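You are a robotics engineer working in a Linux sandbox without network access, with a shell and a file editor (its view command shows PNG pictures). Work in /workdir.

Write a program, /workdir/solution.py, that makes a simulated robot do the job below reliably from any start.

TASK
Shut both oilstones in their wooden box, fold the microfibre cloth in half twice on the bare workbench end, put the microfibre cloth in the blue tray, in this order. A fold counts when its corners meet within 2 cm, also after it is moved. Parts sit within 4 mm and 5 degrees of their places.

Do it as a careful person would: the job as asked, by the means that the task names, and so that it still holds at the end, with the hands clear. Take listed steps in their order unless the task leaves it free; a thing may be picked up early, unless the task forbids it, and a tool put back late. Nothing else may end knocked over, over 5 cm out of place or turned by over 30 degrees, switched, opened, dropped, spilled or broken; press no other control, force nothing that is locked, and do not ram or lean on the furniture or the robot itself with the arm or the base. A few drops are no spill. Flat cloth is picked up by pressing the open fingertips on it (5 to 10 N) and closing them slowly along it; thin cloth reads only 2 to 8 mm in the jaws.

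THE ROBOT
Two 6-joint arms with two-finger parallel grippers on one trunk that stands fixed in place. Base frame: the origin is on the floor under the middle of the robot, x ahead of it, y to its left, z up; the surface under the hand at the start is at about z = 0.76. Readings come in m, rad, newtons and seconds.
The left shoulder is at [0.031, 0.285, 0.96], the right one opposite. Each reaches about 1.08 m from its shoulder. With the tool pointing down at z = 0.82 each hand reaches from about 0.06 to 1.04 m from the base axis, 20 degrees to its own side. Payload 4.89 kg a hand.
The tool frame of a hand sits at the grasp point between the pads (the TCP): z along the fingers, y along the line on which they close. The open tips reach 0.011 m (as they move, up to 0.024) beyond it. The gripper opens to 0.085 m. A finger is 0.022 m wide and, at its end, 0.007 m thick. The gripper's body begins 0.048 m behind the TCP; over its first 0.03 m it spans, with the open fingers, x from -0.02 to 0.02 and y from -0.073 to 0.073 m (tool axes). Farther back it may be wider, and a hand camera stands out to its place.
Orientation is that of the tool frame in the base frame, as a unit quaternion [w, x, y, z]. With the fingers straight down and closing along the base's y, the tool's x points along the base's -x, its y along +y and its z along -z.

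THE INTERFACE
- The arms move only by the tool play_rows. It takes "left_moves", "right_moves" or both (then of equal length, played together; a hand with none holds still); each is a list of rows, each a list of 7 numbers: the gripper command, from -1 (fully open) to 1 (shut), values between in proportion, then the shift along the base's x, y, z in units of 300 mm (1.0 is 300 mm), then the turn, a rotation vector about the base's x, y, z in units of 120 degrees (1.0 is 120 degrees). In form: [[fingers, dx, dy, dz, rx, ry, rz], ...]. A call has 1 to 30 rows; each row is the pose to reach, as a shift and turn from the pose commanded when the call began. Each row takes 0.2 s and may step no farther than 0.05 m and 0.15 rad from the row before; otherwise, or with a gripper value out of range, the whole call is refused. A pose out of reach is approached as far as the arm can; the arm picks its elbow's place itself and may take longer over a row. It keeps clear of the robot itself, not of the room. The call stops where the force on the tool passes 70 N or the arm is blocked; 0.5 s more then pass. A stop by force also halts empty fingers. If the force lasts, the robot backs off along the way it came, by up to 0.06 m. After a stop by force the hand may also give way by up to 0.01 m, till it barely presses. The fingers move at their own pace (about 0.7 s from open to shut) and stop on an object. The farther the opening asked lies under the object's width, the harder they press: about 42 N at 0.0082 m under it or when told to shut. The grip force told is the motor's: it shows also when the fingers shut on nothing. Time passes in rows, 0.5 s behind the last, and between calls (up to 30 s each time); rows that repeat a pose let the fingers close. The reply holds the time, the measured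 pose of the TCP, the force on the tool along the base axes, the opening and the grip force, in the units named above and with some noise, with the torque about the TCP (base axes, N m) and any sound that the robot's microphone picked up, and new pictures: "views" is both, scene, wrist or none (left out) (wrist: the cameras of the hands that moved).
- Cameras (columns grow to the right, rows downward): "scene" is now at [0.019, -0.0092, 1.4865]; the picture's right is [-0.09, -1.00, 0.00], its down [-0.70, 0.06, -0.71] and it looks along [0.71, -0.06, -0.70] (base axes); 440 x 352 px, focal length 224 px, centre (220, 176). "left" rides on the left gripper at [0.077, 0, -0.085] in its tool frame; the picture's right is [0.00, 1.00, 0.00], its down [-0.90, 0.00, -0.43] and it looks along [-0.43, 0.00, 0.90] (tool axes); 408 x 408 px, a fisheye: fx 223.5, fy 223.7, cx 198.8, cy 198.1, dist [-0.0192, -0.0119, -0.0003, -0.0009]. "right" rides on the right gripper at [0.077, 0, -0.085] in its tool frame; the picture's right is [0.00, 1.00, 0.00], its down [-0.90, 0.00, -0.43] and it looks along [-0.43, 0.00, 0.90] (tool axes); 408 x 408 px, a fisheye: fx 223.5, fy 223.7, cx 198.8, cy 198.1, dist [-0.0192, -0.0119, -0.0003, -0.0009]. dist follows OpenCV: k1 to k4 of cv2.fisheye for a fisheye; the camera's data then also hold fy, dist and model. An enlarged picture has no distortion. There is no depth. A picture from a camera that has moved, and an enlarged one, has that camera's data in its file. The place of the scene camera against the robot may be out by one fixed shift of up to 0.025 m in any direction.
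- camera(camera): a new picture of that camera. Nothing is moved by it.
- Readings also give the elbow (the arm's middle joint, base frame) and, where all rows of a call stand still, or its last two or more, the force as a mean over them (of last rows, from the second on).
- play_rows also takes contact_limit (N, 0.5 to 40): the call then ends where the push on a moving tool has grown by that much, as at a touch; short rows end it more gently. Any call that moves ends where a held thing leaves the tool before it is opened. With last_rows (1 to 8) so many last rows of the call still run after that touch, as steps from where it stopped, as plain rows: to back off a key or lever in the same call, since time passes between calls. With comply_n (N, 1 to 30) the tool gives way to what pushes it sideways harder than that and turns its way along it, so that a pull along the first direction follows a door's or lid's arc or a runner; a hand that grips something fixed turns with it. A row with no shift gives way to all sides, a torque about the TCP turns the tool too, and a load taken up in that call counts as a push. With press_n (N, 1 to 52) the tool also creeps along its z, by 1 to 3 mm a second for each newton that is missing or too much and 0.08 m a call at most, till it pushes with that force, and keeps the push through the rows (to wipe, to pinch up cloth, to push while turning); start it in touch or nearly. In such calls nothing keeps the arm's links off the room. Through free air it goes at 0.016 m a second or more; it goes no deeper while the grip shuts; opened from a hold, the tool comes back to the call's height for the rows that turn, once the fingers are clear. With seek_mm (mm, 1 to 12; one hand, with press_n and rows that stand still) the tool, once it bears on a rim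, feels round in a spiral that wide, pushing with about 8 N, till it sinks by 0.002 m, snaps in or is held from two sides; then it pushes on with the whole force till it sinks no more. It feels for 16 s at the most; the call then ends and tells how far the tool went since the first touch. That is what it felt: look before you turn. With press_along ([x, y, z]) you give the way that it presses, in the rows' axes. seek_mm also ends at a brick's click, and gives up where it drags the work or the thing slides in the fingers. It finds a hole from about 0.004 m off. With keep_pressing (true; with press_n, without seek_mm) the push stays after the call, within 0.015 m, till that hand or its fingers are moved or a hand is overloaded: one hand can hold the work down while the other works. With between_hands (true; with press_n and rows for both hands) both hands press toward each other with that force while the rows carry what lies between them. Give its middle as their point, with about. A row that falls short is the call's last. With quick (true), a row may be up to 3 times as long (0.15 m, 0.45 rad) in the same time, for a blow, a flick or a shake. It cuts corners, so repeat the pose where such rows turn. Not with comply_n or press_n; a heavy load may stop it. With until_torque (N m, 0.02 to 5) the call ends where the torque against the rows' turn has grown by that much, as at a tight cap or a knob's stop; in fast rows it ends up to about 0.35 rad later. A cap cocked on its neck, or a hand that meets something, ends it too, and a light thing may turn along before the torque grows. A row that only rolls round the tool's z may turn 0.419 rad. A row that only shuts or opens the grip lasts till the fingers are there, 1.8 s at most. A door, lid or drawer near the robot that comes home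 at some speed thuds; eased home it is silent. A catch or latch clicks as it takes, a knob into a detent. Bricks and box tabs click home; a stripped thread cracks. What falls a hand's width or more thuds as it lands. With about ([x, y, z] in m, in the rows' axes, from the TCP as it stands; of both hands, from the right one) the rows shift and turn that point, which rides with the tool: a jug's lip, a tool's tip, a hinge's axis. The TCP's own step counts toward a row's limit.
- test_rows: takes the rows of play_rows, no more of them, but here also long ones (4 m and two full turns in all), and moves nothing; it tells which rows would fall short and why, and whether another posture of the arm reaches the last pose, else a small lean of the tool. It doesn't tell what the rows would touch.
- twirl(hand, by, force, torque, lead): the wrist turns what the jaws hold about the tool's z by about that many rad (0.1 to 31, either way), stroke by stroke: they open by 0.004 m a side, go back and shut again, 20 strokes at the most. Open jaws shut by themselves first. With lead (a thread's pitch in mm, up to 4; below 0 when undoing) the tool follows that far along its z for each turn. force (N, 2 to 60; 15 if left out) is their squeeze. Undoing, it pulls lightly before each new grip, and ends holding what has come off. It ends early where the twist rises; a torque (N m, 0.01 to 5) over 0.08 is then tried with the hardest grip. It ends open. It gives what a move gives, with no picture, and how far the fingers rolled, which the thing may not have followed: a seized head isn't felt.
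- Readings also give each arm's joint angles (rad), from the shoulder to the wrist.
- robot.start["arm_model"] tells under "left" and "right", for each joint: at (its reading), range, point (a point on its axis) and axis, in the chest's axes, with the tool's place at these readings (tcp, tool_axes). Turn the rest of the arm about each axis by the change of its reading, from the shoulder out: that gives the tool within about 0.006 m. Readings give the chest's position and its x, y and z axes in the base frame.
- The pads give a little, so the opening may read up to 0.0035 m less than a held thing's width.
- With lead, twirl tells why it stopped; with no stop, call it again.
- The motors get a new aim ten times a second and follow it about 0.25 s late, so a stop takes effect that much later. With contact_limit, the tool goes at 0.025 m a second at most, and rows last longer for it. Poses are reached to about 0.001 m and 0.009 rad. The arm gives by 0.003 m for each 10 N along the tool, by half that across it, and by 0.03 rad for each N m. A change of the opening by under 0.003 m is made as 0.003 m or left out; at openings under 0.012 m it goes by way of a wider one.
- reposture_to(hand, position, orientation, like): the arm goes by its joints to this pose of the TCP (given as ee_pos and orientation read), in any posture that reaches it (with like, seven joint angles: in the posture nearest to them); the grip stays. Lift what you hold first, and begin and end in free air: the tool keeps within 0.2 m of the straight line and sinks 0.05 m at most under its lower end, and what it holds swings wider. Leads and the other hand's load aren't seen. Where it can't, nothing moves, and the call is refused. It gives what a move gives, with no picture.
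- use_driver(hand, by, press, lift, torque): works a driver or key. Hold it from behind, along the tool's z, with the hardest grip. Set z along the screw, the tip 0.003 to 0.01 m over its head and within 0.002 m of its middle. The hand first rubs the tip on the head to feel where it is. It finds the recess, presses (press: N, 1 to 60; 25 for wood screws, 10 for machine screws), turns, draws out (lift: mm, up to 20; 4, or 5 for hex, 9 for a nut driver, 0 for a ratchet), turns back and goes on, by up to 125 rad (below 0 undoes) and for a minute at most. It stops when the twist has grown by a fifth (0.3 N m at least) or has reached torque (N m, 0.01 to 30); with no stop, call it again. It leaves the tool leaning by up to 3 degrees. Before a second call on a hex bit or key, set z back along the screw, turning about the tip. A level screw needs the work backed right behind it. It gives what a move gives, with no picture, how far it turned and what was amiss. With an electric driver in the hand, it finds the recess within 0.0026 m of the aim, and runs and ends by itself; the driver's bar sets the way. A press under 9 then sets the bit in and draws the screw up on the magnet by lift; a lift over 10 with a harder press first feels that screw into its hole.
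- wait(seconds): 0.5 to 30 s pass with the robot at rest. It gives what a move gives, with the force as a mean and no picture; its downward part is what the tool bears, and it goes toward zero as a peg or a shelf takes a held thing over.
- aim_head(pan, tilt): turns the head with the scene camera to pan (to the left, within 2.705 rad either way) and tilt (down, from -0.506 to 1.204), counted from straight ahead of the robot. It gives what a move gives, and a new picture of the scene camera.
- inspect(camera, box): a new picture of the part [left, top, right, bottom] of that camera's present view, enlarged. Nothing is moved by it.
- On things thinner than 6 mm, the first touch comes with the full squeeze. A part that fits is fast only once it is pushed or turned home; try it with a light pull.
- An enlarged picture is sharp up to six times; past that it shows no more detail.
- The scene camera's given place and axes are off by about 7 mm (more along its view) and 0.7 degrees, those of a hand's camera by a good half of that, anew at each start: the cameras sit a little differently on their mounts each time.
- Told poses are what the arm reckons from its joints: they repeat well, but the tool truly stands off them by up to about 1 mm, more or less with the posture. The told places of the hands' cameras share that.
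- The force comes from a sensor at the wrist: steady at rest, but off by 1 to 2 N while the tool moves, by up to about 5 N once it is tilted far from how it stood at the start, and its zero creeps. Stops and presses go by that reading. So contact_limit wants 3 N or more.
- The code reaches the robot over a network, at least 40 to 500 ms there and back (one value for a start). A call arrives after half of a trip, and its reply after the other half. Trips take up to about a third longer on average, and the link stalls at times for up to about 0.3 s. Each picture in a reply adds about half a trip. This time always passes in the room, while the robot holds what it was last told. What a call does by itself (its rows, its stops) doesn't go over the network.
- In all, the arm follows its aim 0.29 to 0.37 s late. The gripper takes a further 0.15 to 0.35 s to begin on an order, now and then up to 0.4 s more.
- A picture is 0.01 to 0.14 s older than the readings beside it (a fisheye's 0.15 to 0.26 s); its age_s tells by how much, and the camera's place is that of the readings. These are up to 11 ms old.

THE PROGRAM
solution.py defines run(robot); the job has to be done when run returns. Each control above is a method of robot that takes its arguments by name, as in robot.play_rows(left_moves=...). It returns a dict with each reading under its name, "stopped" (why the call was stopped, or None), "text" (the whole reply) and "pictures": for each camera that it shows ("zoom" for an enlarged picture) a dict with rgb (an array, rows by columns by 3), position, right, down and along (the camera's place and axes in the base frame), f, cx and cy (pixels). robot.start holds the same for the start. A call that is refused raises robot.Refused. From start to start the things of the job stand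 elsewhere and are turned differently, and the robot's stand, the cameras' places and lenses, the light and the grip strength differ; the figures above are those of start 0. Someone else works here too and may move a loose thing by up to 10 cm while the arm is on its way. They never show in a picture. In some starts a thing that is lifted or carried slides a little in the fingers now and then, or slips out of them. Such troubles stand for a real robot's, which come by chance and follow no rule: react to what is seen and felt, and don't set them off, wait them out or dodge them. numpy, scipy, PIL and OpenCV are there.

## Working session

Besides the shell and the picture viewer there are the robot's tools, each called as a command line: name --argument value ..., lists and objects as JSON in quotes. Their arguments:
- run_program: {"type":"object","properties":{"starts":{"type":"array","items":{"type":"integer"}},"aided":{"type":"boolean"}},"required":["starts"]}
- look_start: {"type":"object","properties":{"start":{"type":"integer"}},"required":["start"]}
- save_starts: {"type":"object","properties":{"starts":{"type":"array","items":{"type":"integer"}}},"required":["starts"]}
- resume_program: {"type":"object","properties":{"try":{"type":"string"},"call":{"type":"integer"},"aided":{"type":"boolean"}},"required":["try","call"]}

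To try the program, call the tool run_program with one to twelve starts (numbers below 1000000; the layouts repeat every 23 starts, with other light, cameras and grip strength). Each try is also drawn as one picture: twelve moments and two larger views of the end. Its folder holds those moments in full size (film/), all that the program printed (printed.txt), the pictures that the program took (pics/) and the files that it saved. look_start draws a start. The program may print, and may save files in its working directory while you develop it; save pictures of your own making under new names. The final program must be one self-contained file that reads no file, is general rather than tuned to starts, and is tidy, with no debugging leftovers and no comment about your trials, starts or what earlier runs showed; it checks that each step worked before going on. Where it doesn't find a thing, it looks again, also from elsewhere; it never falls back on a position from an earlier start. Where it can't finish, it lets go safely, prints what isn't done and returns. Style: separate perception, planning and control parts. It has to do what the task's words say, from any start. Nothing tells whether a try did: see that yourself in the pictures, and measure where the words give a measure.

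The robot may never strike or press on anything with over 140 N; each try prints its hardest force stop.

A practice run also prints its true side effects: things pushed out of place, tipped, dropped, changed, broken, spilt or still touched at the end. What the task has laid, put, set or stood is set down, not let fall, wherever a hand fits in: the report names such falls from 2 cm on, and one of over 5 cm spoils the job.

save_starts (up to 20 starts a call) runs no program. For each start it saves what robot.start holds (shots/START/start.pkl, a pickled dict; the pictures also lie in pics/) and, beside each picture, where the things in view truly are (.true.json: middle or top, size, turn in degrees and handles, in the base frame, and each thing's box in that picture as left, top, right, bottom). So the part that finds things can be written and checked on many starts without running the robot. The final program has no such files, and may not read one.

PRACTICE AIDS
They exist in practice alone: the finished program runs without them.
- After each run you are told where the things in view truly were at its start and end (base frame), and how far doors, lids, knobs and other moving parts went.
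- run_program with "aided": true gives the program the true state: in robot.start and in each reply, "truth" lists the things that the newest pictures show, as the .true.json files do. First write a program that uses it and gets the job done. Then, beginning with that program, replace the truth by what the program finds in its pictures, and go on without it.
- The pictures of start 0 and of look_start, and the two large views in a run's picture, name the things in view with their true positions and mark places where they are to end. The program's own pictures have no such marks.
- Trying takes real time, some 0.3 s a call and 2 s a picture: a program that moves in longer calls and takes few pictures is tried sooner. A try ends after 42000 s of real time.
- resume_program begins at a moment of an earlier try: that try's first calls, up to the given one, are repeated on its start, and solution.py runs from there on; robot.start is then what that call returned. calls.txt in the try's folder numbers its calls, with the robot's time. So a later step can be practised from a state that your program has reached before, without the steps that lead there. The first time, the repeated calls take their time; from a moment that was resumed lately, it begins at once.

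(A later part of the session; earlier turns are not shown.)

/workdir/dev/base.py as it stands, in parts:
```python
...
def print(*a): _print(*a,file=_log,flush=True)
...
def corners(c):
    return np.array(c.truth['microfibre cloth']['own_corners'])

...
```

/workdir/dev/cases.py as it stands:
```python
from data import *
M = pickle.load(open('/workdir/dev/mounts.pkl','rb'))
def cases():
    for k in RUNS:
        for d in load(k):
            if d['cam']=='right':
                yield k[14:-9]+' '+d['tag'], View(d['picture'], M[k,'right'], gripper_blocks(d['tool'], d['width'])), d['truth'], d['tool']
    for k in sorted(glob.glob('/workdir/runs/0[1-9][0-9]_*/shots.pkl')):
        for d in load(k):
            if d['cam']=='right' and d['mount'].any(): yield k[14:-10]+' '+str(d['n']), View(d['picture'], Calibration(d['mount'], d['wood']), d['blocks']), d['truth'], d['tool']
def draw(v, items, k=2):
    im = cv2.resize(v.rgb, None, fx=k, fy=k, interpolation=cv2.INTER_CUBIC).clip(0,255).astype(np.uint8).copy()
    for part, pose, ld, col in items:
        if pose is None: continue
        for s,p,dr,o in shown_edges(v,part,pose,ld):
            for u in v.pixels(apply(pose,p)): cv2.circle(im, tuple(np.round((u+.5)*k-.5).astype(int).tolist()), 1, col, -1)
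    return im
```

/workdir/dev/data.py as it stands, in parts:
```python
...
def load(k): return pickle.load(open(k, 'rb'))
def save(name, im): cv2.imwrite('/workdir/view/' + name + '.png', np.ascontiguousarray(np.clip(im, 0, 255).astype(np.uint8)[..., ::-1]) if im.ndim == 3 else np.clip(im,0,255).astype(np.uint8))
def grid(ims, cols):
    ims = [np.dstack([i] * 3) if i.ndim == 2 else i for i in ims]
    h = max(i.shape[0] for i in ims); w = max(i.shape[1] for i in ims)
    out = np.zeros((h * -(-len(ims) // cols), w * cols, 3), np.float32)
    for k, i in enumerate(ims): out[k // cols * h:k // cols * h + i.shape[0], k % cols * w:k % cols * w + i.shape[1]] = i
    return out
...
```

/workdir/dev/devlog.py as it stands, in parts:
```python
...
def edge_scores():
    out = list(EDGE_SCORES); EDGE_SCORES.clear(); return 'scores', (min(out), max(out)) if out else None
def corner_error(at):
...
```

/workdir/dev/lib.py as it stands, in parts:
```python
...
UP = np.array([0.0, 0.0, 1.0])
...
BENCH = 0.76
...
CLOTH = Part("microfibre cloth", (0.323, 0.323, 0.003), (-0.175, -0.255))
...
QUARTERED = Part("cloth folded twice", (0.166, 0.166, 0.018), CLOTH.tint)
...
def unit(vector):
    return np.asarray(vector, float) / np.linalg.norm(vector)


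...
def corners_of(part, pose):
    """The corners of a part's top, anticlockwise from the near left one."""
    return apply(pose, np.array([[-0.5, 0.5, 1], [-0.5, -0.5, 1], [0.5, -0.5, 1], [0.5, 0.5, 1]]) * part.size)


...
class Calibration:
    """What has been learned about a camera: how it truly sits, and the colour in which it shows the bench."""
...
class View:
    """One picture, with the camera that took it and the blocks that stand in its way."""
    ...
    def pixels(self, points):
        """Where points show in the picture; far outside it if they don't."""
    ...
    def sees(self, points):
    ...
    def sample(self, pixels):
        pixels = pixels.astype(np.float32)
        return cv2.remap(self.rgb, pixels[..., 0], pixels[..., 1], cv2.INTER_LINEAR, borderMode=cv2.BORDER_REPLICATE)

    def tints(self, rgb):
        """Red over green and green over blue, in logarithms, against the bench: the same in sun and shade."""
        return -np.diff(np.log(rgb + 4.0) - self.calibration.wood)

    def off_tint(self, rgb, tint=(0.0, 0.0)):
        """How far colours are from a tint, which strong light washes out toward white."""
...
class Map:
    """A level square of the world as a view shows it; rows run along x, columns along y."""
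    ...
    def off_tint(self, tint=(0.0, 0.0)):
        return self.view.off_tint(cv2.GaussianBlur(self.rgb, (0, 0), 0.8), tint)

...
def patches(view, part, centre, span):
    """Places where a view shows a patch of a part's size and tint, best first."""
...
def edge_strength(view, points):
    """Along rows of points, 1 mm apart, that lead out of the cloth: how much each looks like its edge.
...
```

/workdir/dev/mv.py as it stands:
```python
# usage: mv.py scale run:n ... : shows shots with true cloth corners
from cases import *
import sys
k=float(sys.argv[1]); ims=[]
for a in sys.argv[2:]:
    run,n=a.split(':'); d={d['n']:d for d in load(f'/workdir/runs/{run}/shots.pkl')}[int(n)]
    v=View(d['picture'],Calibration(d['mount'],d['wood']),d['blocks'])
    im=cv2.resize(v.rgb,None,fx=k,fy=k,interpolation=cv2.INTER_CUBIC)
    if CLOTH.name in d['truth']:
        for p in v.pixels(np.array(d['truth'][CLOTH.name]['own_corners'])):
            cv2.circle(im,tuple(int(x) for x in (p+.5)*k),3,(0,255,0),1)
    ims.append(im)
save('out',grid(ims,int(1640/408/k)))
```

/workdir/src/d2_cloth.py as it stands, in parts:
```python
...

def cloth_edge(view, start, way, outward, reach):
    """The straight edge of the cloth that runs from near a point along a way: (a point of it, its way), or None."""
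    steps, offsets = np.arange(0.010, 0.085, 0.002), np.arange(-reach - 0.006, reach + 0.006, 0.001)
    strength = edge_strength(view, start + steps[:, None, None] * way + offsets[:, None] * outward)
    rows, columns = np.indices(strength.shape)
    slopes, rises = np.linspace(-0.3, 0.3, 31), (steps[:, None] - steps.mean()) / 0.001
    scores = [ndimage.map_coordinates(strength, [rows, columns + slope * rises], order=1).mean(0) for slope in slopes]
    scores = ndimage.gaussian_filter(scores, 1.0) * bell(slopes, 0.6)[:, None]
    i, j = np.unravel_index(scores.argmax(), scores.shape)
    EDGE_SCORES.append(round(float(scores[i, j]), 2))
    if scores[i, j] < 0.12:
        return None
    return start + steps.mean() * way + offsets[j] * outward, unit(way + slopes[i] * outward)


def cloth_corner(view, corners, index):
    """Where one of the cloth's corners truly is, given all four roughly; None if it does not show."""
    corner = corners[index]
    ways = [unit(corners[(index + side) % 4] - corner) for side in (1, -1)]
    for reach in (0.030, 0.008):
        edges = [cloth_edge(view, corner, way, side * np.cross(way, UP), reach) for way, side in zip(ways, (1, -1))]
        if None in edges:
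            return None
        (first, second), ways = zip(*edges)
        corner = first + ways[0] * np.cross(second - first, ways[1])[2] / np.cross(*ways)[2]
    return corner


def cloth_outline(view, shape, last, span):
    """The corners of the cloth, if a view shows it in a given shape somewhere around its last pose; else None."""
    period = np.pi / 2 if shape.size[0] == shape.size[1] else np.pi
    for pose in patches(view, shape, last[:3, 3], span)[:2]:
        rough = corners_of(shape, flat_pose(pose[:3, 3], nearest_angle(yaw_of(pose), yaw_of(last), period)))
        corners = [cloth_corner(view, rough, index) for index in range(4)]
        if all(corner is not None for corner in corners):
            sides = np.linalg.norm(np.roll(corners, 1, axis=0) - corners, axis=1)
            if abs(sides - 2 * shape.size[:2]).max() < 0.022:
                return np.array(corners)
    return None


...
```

View /workdir/view/out.png

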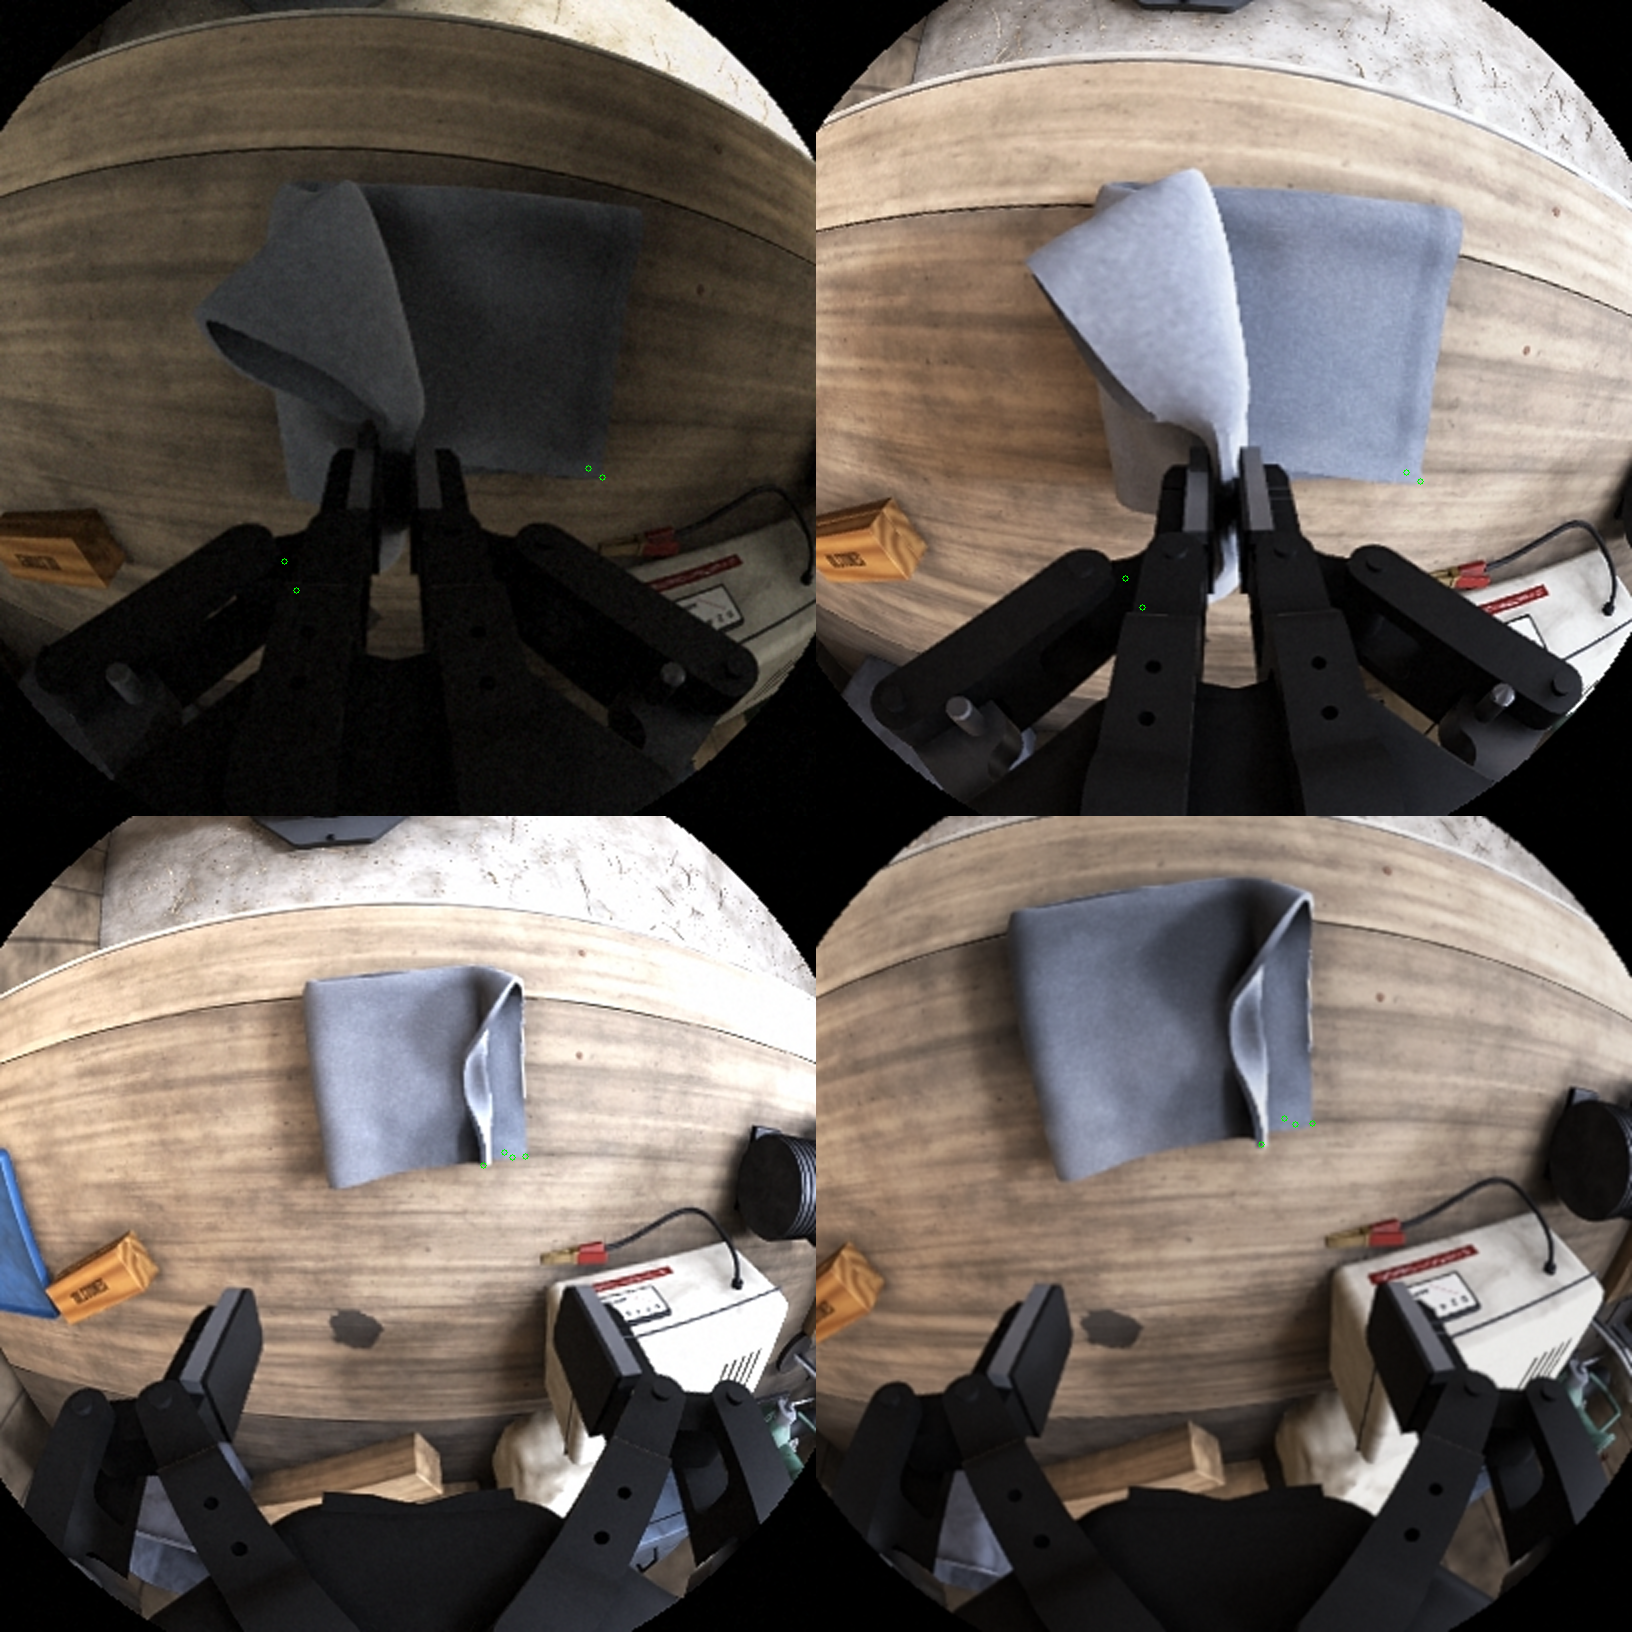

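```bash
cd /workdir; for f in runs/01[6-9]_*/log.txt runs/021_*/log.txt; do echo "$(echo $f | cut -c6-16) $(grep -E 'sight left 3|sight right 2' $f | sed -E "s/  sight //; s/\(\[[0-9. ,-]*\], //; s/'ERR', //; s/'scores', //" | tr '\n' ';')"; done | cut -c1-330; echo; grep -h -oE "'TRUE', \[\[.*\]\]" runs/01[5-9]_*/log.txt runs/021_*/log.txt | sort -u | python -c "
import sys,ast,numpy as np
n=0
for l in sys.stdin:
    K=np.array(ast.literal_eval(l[8:])); n+=1
    if K[:,2].max()>29: print(K.tolist())
print(n)"
```

```text
016_start0/ 
016_start1/ 
016_start10 
016_start13 
016_start14 
016_start16 
016_start18 
016_start19 
016_start2/ 
016_start5/ 
016_start7/ 
016_start9/ 
017_start14 
018_start1/ 
018_start14 
019_start0/ left 3 [-2.1, 4.4], [[1.9, 0.7]]) ((0.76, 0.8));right 2 [2.8, 6.0], [[2.3, 0.6]]) ((0.64, 0.71));left 3 [4.5, 0.4], [[6.7, -0.6], [5.7, 5.4]]) ((0.55, 0.8));
019_start12 left 3 [-0.2, 3.6], [[1.8, 1.0]]) ((0.73, 0.77));right 2 [2.6, 5.1], [[2.3, 1.1]]) ((0.54, 0.68));left 3 [3.7, 1.4], [[2.9, 0.7], [-1.1, 8.7]]) ((0.62, 0.79));
019_start16 left 3 [-0.1, 1.6], [[4.0, 2.3]]) ((0.72, 0.76));right 2 [2.8, 2.2], [[3.4, -1.1]]) ((0.7, 0.85));left 3 [2.6, 0.3], [[5.7, 3.0], [7.7, 9.0]]) ((0.44, 0.7));
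019_start18 left 3 [-0.1, 0.6], [[1.6, 2.7]]) ((0.78, 0.8));right 2 [0.6, -1.9], [[2.7, -1.2]]) ((0.77, 0.81));left 3 [0.4, 1.0], [[0.3, 2.3], [4.3, 9.3]]) ((0.49, 0.78));
019_start3/ left 3 [-2.3, 6.3], [[1.8, 2.7]]) ((0.79, 0.82));right 2 [0.9, 3.0], [[1.7, 0.2]]) ((0.69, 0.75));left 3 [3.5, -0.7], [[3.9, 1.3], [3.9, 6.3]]) ((0.51, 0.77));
019_start5/ left 3 [-1.9, 0.4], [[2.8, 2.6]]) ((0.73, 0.77));right 2 [-0.1, 3.9], [[1.2, 2.4]]) ((0.76, 0.84));left 3 [2.6, 0.2], [[6.2, 4.7], [6.2, 10.7]]) ((0.57, 0.6));
019_start7/ left 3 [-2.1, 2.2], [[1.7, 2.4]]) ((0.76, 0.78));right 2 [0.9, 2.0], [[2.1, -0.6]]) ((0.76, 0.84));left 3 [-0.3, -0.2], [[0.0, 0.7], [2.0, 6.7]]) ((0.38, 0.77));
019_start9/ left 3 [-0.9, 3.5], [[4.0, 2.8]]) ((0.76, 0.78));right 2 [0.2, 3.9], [[1.4, -0.2]]) ((0.77, 0.81));left 3 [3.6, 0.0], [[6.0, 1.6], [7.0, 7.6]]) ((0.61, 0.74));
021_start0/ left 3 [-1.0, 1.5], [[3.7, 2.2]]) ((0.82, 0.89));right 2 [-2.0, 2.0], [[2.2, 1.0]]) ((0.79, 0.83));left 3 [2.8, 2.1], [[5.2, 0.0], [5.2, 6.0]]) ((0.53, 0.9));
021_start1/ left 3 [-1.7, 2.6], [[3.7, -0.9]]) ((0.83, 0.87));right 2 [1.9, 13.7], [[2.2, -0.4]]) ((0.79, 0.89));left 3 [3.2, 2.8], [[5.9, -0.5], [5.9, 4.5]]) ((0.49, 0.86));
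021_start11 left 3 [-2.0, 1.4], [[3.4, 0.7]]) ((0.83, 0.88));right 2 [-1.1, 2.0], [[2.7, -2.0]]) ((0.85, 0.89));left 3 [-15.4, -0.5], [[-15.3, -2.5], [-16.3, 2.5]]) ((0.13, 0.85));
021_start12 left 3 [0.0, 0.6], [[2.0, 1.3]]) ((0.84, 0.87));right 2 [-1.0, -0.0], [[2.7, 0.3]]) ((0.65, 0.8));left 3 [1.8, 3.1], [[2.4, 1.5], [4.4, 8.5]]) ((0.64, 0.89));
021_start14 left 3 [-4.1, 3.0], [[2.3, 1.9]]) ((0.86, 0.9));right 2 [-0.1, 2.0], [[1.2, -0.4]]) ((0.86, 0.91));left 3 [5.6, 0.8], [[4.3, 2.0], [3.3, 9.0]]) ((0.55, 0.89));
021_start16 left 3 [-3.9, -0.1], [[3.1, 2.2]]) ((0.83, 0.88));right 2 [-1.9, -1.1], [[3.4, -1.9]]) ((0.81, 0.91));left 3 [4.6, 1.7], [[5.3, 2.0], [5.3, 8.0]]) ((0.5, 0.82));

[[529, 241, 113], [538, -78, 118], [666, -79, 3], [654, 244, 5]]
[[575, 278, 119], [670, -29, 116], [795, 2, 3], [697, 310, 5]]
[[589, 357, 114], [595, 34, 117], [725, 32, 3], [712, 355, 5]]
[[636, 329, 113], [637, 7, 116], [768, 6, 3], [761, 329, 5]]
[[642, 238, 113], [605, -85, 118], [733, -94, 3], [764, 228, 6]]
[[655, 235, 16], [648, 75, 112], [644, 70, 103], [655, 230, 5]]
[[656, 289, 114], [671, -32, 112], [798, -27, 3], [779, 295, 5]]
[[656, 289, 114], [672, -32, 112], [798, -27, 3], [779, 295, 5]]
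[[657, 340, 111], [677, 18, 117], [807, 22, 3], [781, 344, 5]]
[[665, 347, 113], [651, 25, 110], [777, 14, 3], [789, 337, 5]]
[[674, 245, 113], [699, -76, 110], [829, -72, 3], [800, 250, 5]]
[[686, 235, 114], [700, -87, 116], [833, -84, 3], [813, 239, 5]]
[[706, 304, 8], [741, 188, 129], [735, 136, 103], [702, 297, 5]]
[[713, 347, 16], [720, 228, 127], [704, 181, 106], [713, 341, 5]]
[[762, 321, 16], [762, 208, 125], [747, 149, 110], [763, 315, 5]]
[[768, 212, 16], [744, 76, 116], [738, 76, 110], [764, 213, 4]]
[[770, 215, 15], [756, 176, 50], [748, 170, 44], [764, 216, 4]]
[[783, 279, 16], [771, 133, 113], [762, 124, 97], [781, 280, 4]]
[[783, 283, 14], [773, 230, 45], [765, 215, 32], [780, 284, 4]]
[[785, 336, 16], [783, 173, 118], [782, 173, 111], [783, 330, 4]]
[[792, 329, 16], [783, 221, 125], [762, 167, 106], [791, 323, 5]]
[[804, 243, 16], [809, 95, 111], [802, 89, 104], [802, 237, 4]]
[[810, 243, 10], [807, 253, 15], [801, 209, 56], [808, 237, 4]]
[[813, 232, 16], [824, 102, 125], [805, 62, 104], [817, 224, 5]]
88
```

```bash
cd /workdir/dev; cat > t_es.py <<'E'
from cases import *
import sys
ims=[]
for run,n,c in (('021_start11',122,(791,353)),('021_start16',122,(809.7,240.3)),('021_start11',119,(812,43))):
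    d={d['n']:d for d in load(f'/workdir/runs/{run}/shots.pkl')}[int(n)]
    v=View(d['picture'],Calibration(d['mount'],d['wood']),d['blocks'])
    start=np.array([c[0]/1000,c[1]/1000,BENCH+.011]); way=unit([.06,-1,0])*(1 if n==122 else -1); out=unit([1,.06,0])
    steps, offsets = np.arange(0.010, 0.085, 0.002), np.arange(-.036, .036, 0.001)
    P=start + steps[:, None, None] * way + offsets[:, None] * out
    s=edge_strength(v,P); rgb=v.sample(v.pixels(P)); off=v.off_tint(cv2.GaussianBlur(rgb,(0,0),1),CLOTH.tint)
    print(np.round(rgb[5,::4]).astype(int).tolist()); print(np.round(v.tints(cv2.GaussianBlur(rgb,(0,0),1))[5,::4],2).tolist()); print(np.round(off[5,::4],2))
    for im in (rgb*(255/rgb.max()),s*255,v.sees(P)*255.,off*800): ims.append(cv2.resize(im.astype(np.float32),None,fx=4,fy=4,interpolation=0))
save('out',grid(ims,4))
E
python t_es.py; grep -c . /dev/null; grep -l "756, 176, 50\|773, 230, 45" ../runs/*/log.txt
```

```text
[[27, 26, 26], [27, 29, 27], [31, 30, 29], [30, 30, 30], [33, 33, 32], [34, 32, 35], [35, 36, 35], [42, 42, 42], [44, 44, 47], [45, 45, 46], [43, 38, 32], [60, 53, 40], [63, 54, 42], [62, 54, 40], [58, 47, 35], [63, 56, 44], [62, 52, 42], [55, 48, 34]]
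[[-0.11999999731779099, -0.23999999463558197], [-0.1599999964237213, -0.1899999976158142], [-0.10999999940395355, -0.20999999344348907], [-0.10999999940395355, -0.23999999463558197], [-0.11999999731779099, -0.20999999344348907], [-0.11999999731779099, -0.25], [-0.15000000596046448, -0.20999999344348907], [-0.14000000059604645, -0.2199999988079071], [-0.12999999523162842, -0.25999999046325684], [-0.14000000059604645, -0.2199999988079071], [-0.029999999329447746, -0.05999999865889549], [0.009999999776482582, 0.019999999552965164], [0.019999999552965164, 0.0], [0.009999999776482582, 0.03999999910593033], [0.03999999910593033, 0.03999999910593033], [-0.009999999776482582, 0.009999999776482582], [0.009999999776482582, 0.009999999776482582], [0.009999999776482582, 0.05000000074505806]]
[0.03 0.03 0.03 0.04 0.02 0.05 0.   0.   0.04 0.01 0.15 0.24 0.23 0.26
 0.27 0.22 0.23 0.26]
[[131, 141, 168], [138, 149, 176], [142, 155, 181], [144, 157, 182], [144, 154, 181], [149, 161, 187], [157, 170, 196], [160, 172, 200], [165, 177, 203], [168, 176, 198], [190, 178, 170], [216, 199, 184], [219, 203, 188], [203, 186, 172], [197, 181, 169], [207, 190, 179], [208, 190, 178], [210, 192, 180]]
[[-0.23999999463558197, -0.3199999928474426], [-0.23000000417232513, -0.3199999928474426], [-0.23999999463558197, -0.3100000023841858], [-0.23999999463558197, -0.30000001192092896], [-0.23000000417232513, -0.3100000023841858], [-0.23000000417232513, -0.30000001192092896], [-0.23000000417232513, -0.28999999165534973], [-0.23000000417232513, -0.30000001192092896], [-0.2199999988079071, -0.28999999165534973], [-0.20000000298023224, -0.25999999046325684], [-0.10000000149011612, -0.11999999731779099], [-0.07999999821186066, -0.07999999821186066], [-0.07999999821186066, -0.07999999821186066], [-0.07000000029802322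, -0.07999999821186066], [-0.07000000029802322, -0.07999999821186066], [-0.07000000029802322, -0.09000000357627869], [-0.07000000029802322, -0.09000000357627869], [-0.07000000029802322, -0.09000000357627869]]
[0.01 0.01 0.02 0.02 0.01 0.01 0.01 0.01 0.01 0.   0.06 0.1  0.1  0.1
 0.1  0.09 0.09 0.1 ]
[[44, 42, 44], [51, 51, 52], [52, 53, 55], [56, 56, 58], [52, 52, 55], [52, 53, 55], [54, 54, 56], [58, 59, 60], [75, 76, 78], [104, 100, 94], [86, 76, 61], [91, 76, 61], [111, 97, 76], [112, 96, 77], [111, 97, 74], [119, 105, 84], [50, 42, 30], [7, 6, 4]]
[[-0.11999999731779099, -0.25], [-0.15000000596046448, -0.23000000417232513], [-0.15000000596046448, -0.23999999463558197], [-0.14000000059604645, -0.23999999463558197], [-0.15000000596046448, -0.23999999463558197], [-0.17000000178813934, -0.23999999463558197], [-0.15000000596046448, -0.23999999463558197], [-0.1599999964237213, -0.25], [-0.1599999964237213, -0.23000000417232513], [-0.10000000149011612, -0.15000000596046448], [-0.009999999776482582, -0.009999999776482582], [0.009999999776482582, 0.009999999776482582], [-0.0, 0.009999999776482582], [0.009999999776482582, 0.009999999776482582], [0.0, 0.019999999552965164], [-0.009999999776482582, -0.009999999776482582], [0.0, 0.05000000074505806], [-0.05000000074505806, 0.05000000074505806]]
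[0.04 0.01 0.01 0.02 0.02 0.   0.01 0.01 0.   0.03 0.2  0.23 0.23 0.23
 0.23 0.2  0.26 0.24]
0
../runs/018_start1/log.txt
../runs/018_start14/log.txt
```

View /workdir/view/out.png

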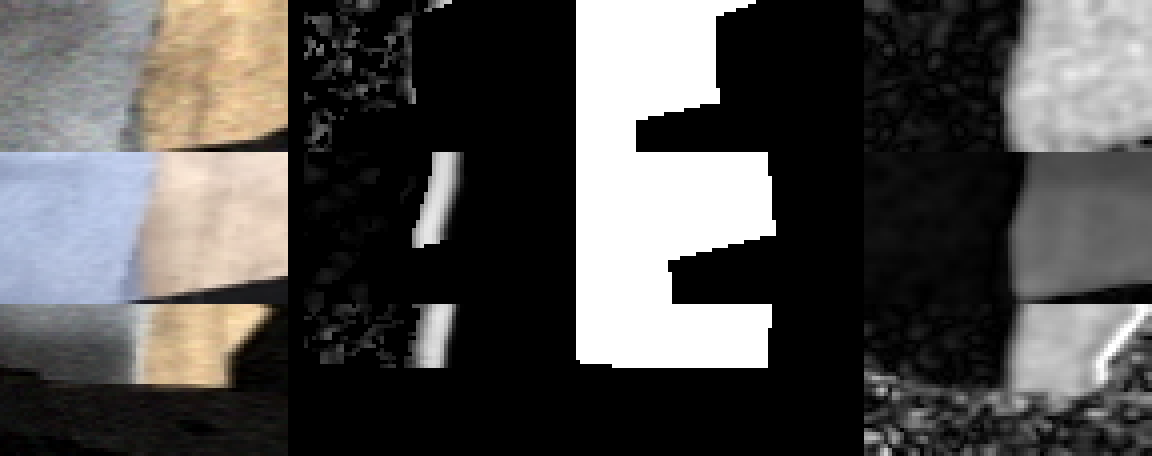

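```bash
cd /workdir/dev; cat t_cl4.py; grep -A1 -E '^\[(139|141|143|145) ' ../runs/021_start0/log.txt | cut -c1-100; grep -B8 -A6 "756, 176, 50\|773, 230, 45" ../runs/018_*/log.txt | cut -c1-200; python mv.py 2 021_start0:139 021_start0:141
```

```text
from cases import *
import sys
rows=[]
for k in sorted(glob.glob('/workdir/runs/0[12][0-9]_*/shots.pkl')):
    for d in load(k):
        if d['cam']=='scene' or not d['mount'].any() or CLOTH.name not in d['truth'] or d['tool'][2,3]<.93: continue
        t=d['truth'][CLOTH.name]; K=np.array(t['own_corners']); c=np.array(t['centre'])
        if np.linalg.norm((d['tool'][:3,3]-c)[:2])>.13: continue
        shape=CLOTH if np.linalg.norm(K[0]-K[3])>.3 else HALVED if np.linalg.norm(K[0]-K[1])>.3 else QUARTERED
        if shape is CLOTH and d['cam']!='left': continue
        v=View(d['picture'],Calibration(d['mount'],d['wood']),d['blocks']); lib.EDGE_SCORES.clear()
        C=cloth_outline(v,shape,flat_pose(c,0),.4)
        tag=shape.name+(' tray' if c[1]<-.2 else '')
        if C is None: print('NONE',k[14:-10],d['n'],tag,lib.EDGE_SCORES[-4:]); continue
        sides=np.linalg.norm(C-np.roll(C,-1,0),axis=1)-np.array(shape.size)[[1,0,1,0]]
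        rows.append((tag,sides,min(lib.EDGE_SCORES),np.linalg.norm((C.mean(0)-c)[:2])))
        if abs(sides).max()>.013: print(k[14:-10],d['n'],tag,r(sides),min(lib.EDGE_SCORES))
for tag in sorted({x[0] for x in rows}):
    R=[x for x in rows if x[0]==tag]
    print(tag,len(R),'mean',r(np.mean([x[1] for x in R],0)),'max',r(np.max([abs(x[1]) for x in R],0)),'score',np.percentile([x[2] for x in R],[0,10,50]).round(2),'centre',r(max(x[3] for x in R)))
[139 right t=322.8]
  no cloth folded twice ('scores', (0.04, 0.85))
--
[141 right t=325.8]
  no cloth folded twice ('scores', (0.06, 0.63))
--
[143 right t=329.3]
  no cloth folded twice ('scores', (0.02, 0.55))
--
[145 right t=333.2]
outline cloth folded twice ([[612.9, -232.0], [600.9, -398.0], [769.3, -414.2], [776.4, -240.2]], 's
../runs/018_start1/log.txt-  touch left 6.6
../runs/018_start1/log.txt-[106 left t=210.4]
../runs/018_start1/log.txt-  pinched [6.4] [[0.5, 0.4, 6.2]]
../runs/018_start1/log.txt-  carried [5.9]
../runs/018_start1/log.txt-[109 left t=219.8]
../runs/018_start1/log.txt-  target ([777.6, 213.1], [5.9, -15.2], 'ERR', [[9.6, 1.1], [13.6, 0.1]]) ('scores', (0.34, 0.76)) ('TRUE', [[768, 212, 16], [744, 76, 116], [738, 76, 110], [764, 213, 4]], 
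../runs/018_start1/log.txt-  carried [5.9]
../runs/018_start1/log.txt-[111 left t=222.7]
../runs/018_start1/log.txt:  laid [[697.7, 192.6, 806.2]] ('TRUE', [[770, 215, 15], [756, 176, 50], [748, 170, 44], [764, 216, 4]], [6, 9, 41, 48, 50, 40])
../runs/018_start1/log.txt-[115 left t=229.7]
../runs/018_start1/log.txt-outline cloth folded twice ([[609.9, 237.4], [598.0, 70.6], [771.7, 51.3], [773.4, 229.0]], 'sides', [167.3, 174.8, 177.7, 163.8]) ('scores', (0.68, 0.77)) ('TRUE', [[770, 2
../runs/018_start1/log.txt-FOLD2 116
../runs/018_start1/log.txt-[118 right t=236.2]
../runs/018_start1/log.txt-spot blue tray 0.85 0.0 [667.8, -382.2, 760.0] 2.1 0.0 moved 0.2 ERR ([0.8, -2.2, 0.0], 0.1, 0) 
../runs/018_start1/log.txt-[120 right t=239.8]
--
../runs/018_start14/log.txt-  touch left 5.9
../runs/018_start14/log.txt-[104 left t=194.2]
../runs/018_start14/log.txt-  pinched [6.5] [[0.6, 0.4, 4.9]]
../runs/018_start14/log.txt-  carried [6.5]
../runs/018_start14/log.txt-[107 left t=202.6]
../runs/018_start14/log.txt-  target ([790.7, 283.6], [8.6, -14.2], 'ERR', [[7.7, 4.6], [9.7, 3.6]]) ('scores', (0.39, 0.78)) ('TRUE', [[783, 279, 16], [771, 133, 113], [762, 124, 97], [781, 280, 4]],
../runs/018_start14/log.txt-  carried [6.5]
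../runs/018_start14/log.txt-[109 left t=205.1]
../runs/018_start14/log.txt:  laid [[714.5, 252.2, 805.6]] ('TRUE', [[783, 283, 14], [773, 230, 45], [765, 215, 32], [780, 284, 4]], [3, 17, 53, 70, 70, 54])
../runs/018_start14/log.txt-[113 left t=211.4]
../runs/018_start14/log.txt-outline cloth folded twice ([[623.5, 291.7], [630.6, 118.9], [810.2, 129.5], [791.4, 301.0]], 'sides', [172.9, 179.9, 172.6, 168.1]) ('scores', (0.71, 0.82)) ('TRUE', [[784
../runs/018_start14/log.txt-FOLD2 114
../runs/018_start14/log.txt-[116 right t=218.4]
../runs/018_start14/log.txt-spot blue tray 0.9 0.0 [911.0, -361.7, 760.0] 3.0 0.0 moved 0.1 ERR ([1.0, -0.7, 0.0], -0.0, 0) 
../runs/018_start14/log.txt-[118 right t=221.2]
```

View /workdir/view/out.png

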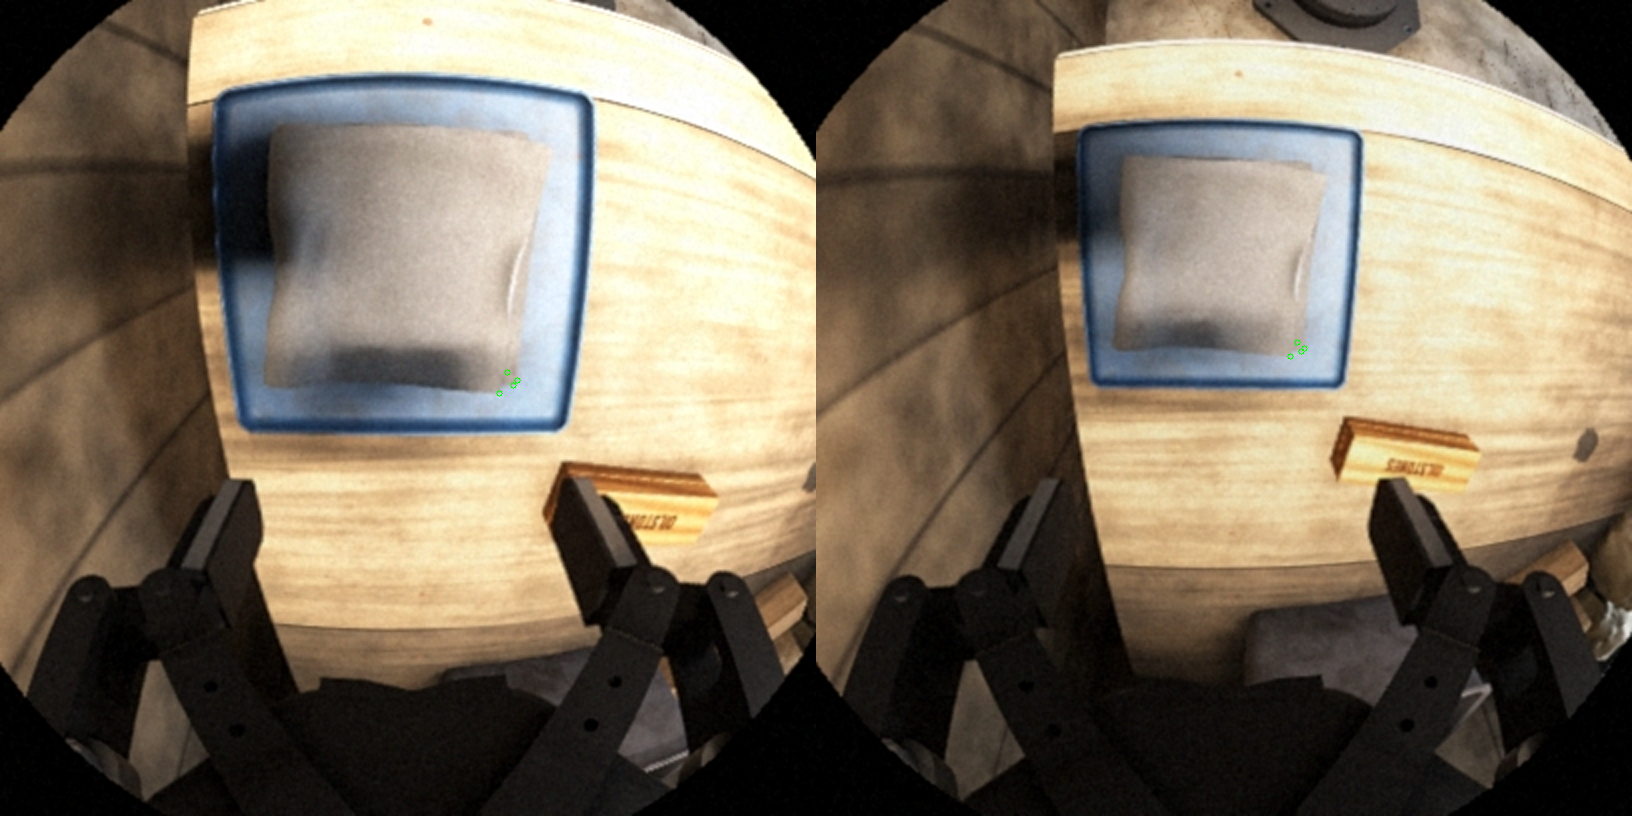

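```bash
cd /workdir/dev; time python t_cl4.py
```

```text
019_start0 138 cloth folded twice tray [19.2, 3.8, 3.2, -0.3] 0.41
019_start0 140 cloth folded twice tray [20.6, 5.7, 3.4, -1.0] 0.45
021_start0 137 cloth folded twice tray [13.2, 5.0, 4.6, 5.3] 0.42
NONE 021_start0 139 cloth folded twice tray [0.26, 0.41, 0.48, 0.5]
NONE 021_start0 141 cloth folded twice tray [0.45, 0.5, 0.52, 0.59]
021_start11 128 cloth folded twice [-7.7, 2.3, 3.2, 15.3] 0.63
NONE 021_start11 146 cloth folded twice tray [0.09, 0.47, 0.24, 0.1]
NONE 021_start11 148 cloth folded twice tray [0.09, 0.46, 0.23, 0.1]
021_start11 150 cloth folded twice tray [-4.5, 0.1, 7.2, 20.3] 0.54
cloth folded once 16 mean [2.4, 0.6, -0.2, -1.1] max [4.4, 2.5, 4.4, 5.9] score [0.56 0.59 0.7 ] centre 3.0
cloth folded twice 32 mean [-3.5, 4.6, -0.2, -3.6] max [9.9, 7.9, 5.0, 15.3] score [0.27 0.51 0.68] centre 8.4
cloth folded twice tray 30 mean [2.9, 4.4, 3.9, 1.2] max [20.6, 7.2, 9.3, 20.3] score [0.19 0.41 0.49] centre 10.0
microfibre cloth 42 mean [2.7, 3.5, 3.1, 4.4] max [4.3, 6.3, 10.8, 7.1] score [0.36 0.6  0.69] centre 8.3
real	0m18.346s
user	0m18.042s
sys	0m0.311s
```

```bash
cd /workdir; python - <<'E'
import re
p='src/d2_cloth.py'; s=open(p).read()
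s=s.replace('''def cloth_edge(view, start, way, outward, reach):
    """The straight edge of the cloth that runs from near a point along a way: (a point of it, its way), or None."""''',
'''def cloth_edge(view, start, way, outward, reach):
    """The likeliest straight edge of the cloth from near a point along a way: (a point of it, its way, its strength)."""''')
s=s.replace('''    if scores[i, j] < 0.12:
        return None
    return start + steps.mean() * way + offsets[j] * outward, unit(way + slopes[i] * outward)
''','''    return start + steps.mean() * way + offsets[j] * outward, unit(way + slopes[i] * outward), scores[i, j]
''')
a=s.index('def cloth_corner'); b=s.index('def cloth_outline')
s=s[:a]+'''def cloth_corner(view, corners, index, evidence=0.18):
    """Where one of the cloth's corners truly is, given all four roughly; None if its edges show too weakly."""
    corner = corners[index]
    ways = [unit(corners[(index + side) % 4] - corner) for side in (1, -1)]
    for reaches in ((0.030, 0.014), (0.008,)):
        edges = [max((cloth_edge(view, corner, way, side * np.cross(way, UP), reach) for reach in reaches), key=lambda edge: edge[2])
                 for way, side in zip(ways, (1, -1))]
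        (first, second), ways, strengths = zip(*edges)
        corner = first + ways[0] * np.cross(second - first, ways[1])[2] / np.cross(*ways)[2]
    return corner if min(strengths) > evidence else None


'''+s[b:]
open(p,'w').write(s)
E
cd dev; time python t_cl4.py
```

```text
019_start0 140 cloth folded twice tray [20.6, 5.7, 3.4, -1.0] 0.43
NONE 021_start0 137 cloth folded twice tray [0.51, 0.55, 0.61, 0.64]
NONE 021_start0 139 cloth folded twice tray [0.41, 0.68, 0.35, 0.69]
NONE 021_start0 141 cloth folded twice tray [0.5, 0.55, 0.52, 0.59]
021_start11 128 cloth folded twice [-7.7, 2.3, 3.4, 15.3] 0.63
NONE 021_start11 146 cloth folded twice tray [0.1, 0.61, 0.44, 0.63]
NONE 021_start11 148 cloth folded twice tray [0.1, 0.66, 0.44, 0.65]
021_start11 150 cloth folded twice tray [-4.5, 0.1, 7.2, 20.3] 0.54
cloth folded once 16 mean [2.4, 0.7, -0.1, -1.1] max [4.4, 2.9, 4.4, 5.9] score [0.56 0.59 0.7 ] centre 3.0
cloth folded twice 32 mean [-3.4, 4.6, -0.4, -3.6] max [9.8, 7.9, 11.0, 15.3] score [0.27 0.51 0.68] centre 8.4
cloth folded twice tray 29 mean [3.7, 4.4, 3.8, 0.9] max [20.6, 7.5, 9.3, 20.3] score [0.04 0.36 0.49] centre 6.2
microfibre cloth 42 mean [2.8, 3.5, 3.0, 4.4] max [4.9, 7.0, 10.7, 7.0] score [0.32 0.58 0.69] centre 8.3
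real	0m24.560s
user	0m24.274s
sys	0m0.219s
```

```bash
cd /workdir/dev; cat > t_es2.py <<'E'
from cases import *
import sys
ims=[]
for run,n in (('021_start0',139),('021_start0',141),('021_start11',146)):
    d={d['n']:d for d in load(f'/workdir/runs/{run}/shots.pkl')}[int(n)]
    v=View(d['picture'],Calibration(d['mount'],d['wood']),d['blocks'])
    c=np.array(d['truth'][CLOTH.name]['centre']); pose=patches(v,QUARTERED,c,.4)[0]
    rough=corners_of(QUARTERED,pose); C=[cloth_corner(v,rough,i,0) for i in range(4)]
    m=Map(v,c,BENCH+.018,.3,.00075); im=m.rgb.copy()
    for Q,col in ((rough,(255,0,0)),(np.array(C),(0,255,0))):
        cv2.polylines(im,[((Q-m.origin)[:,1::-1]/m.step).astype(np.int32)],True,col,1)
    t=v.tints(cv2.GaussianBlur(m.rgb,(0,0),1.3))
    ims+=[im,m.off_tint(CLOTH.tint)*1200,(-t[...,0])*500,-t[...,1]*500]
save('out',grid(ims,4))
E
python t_es2.py
```

```text
(no output)
```

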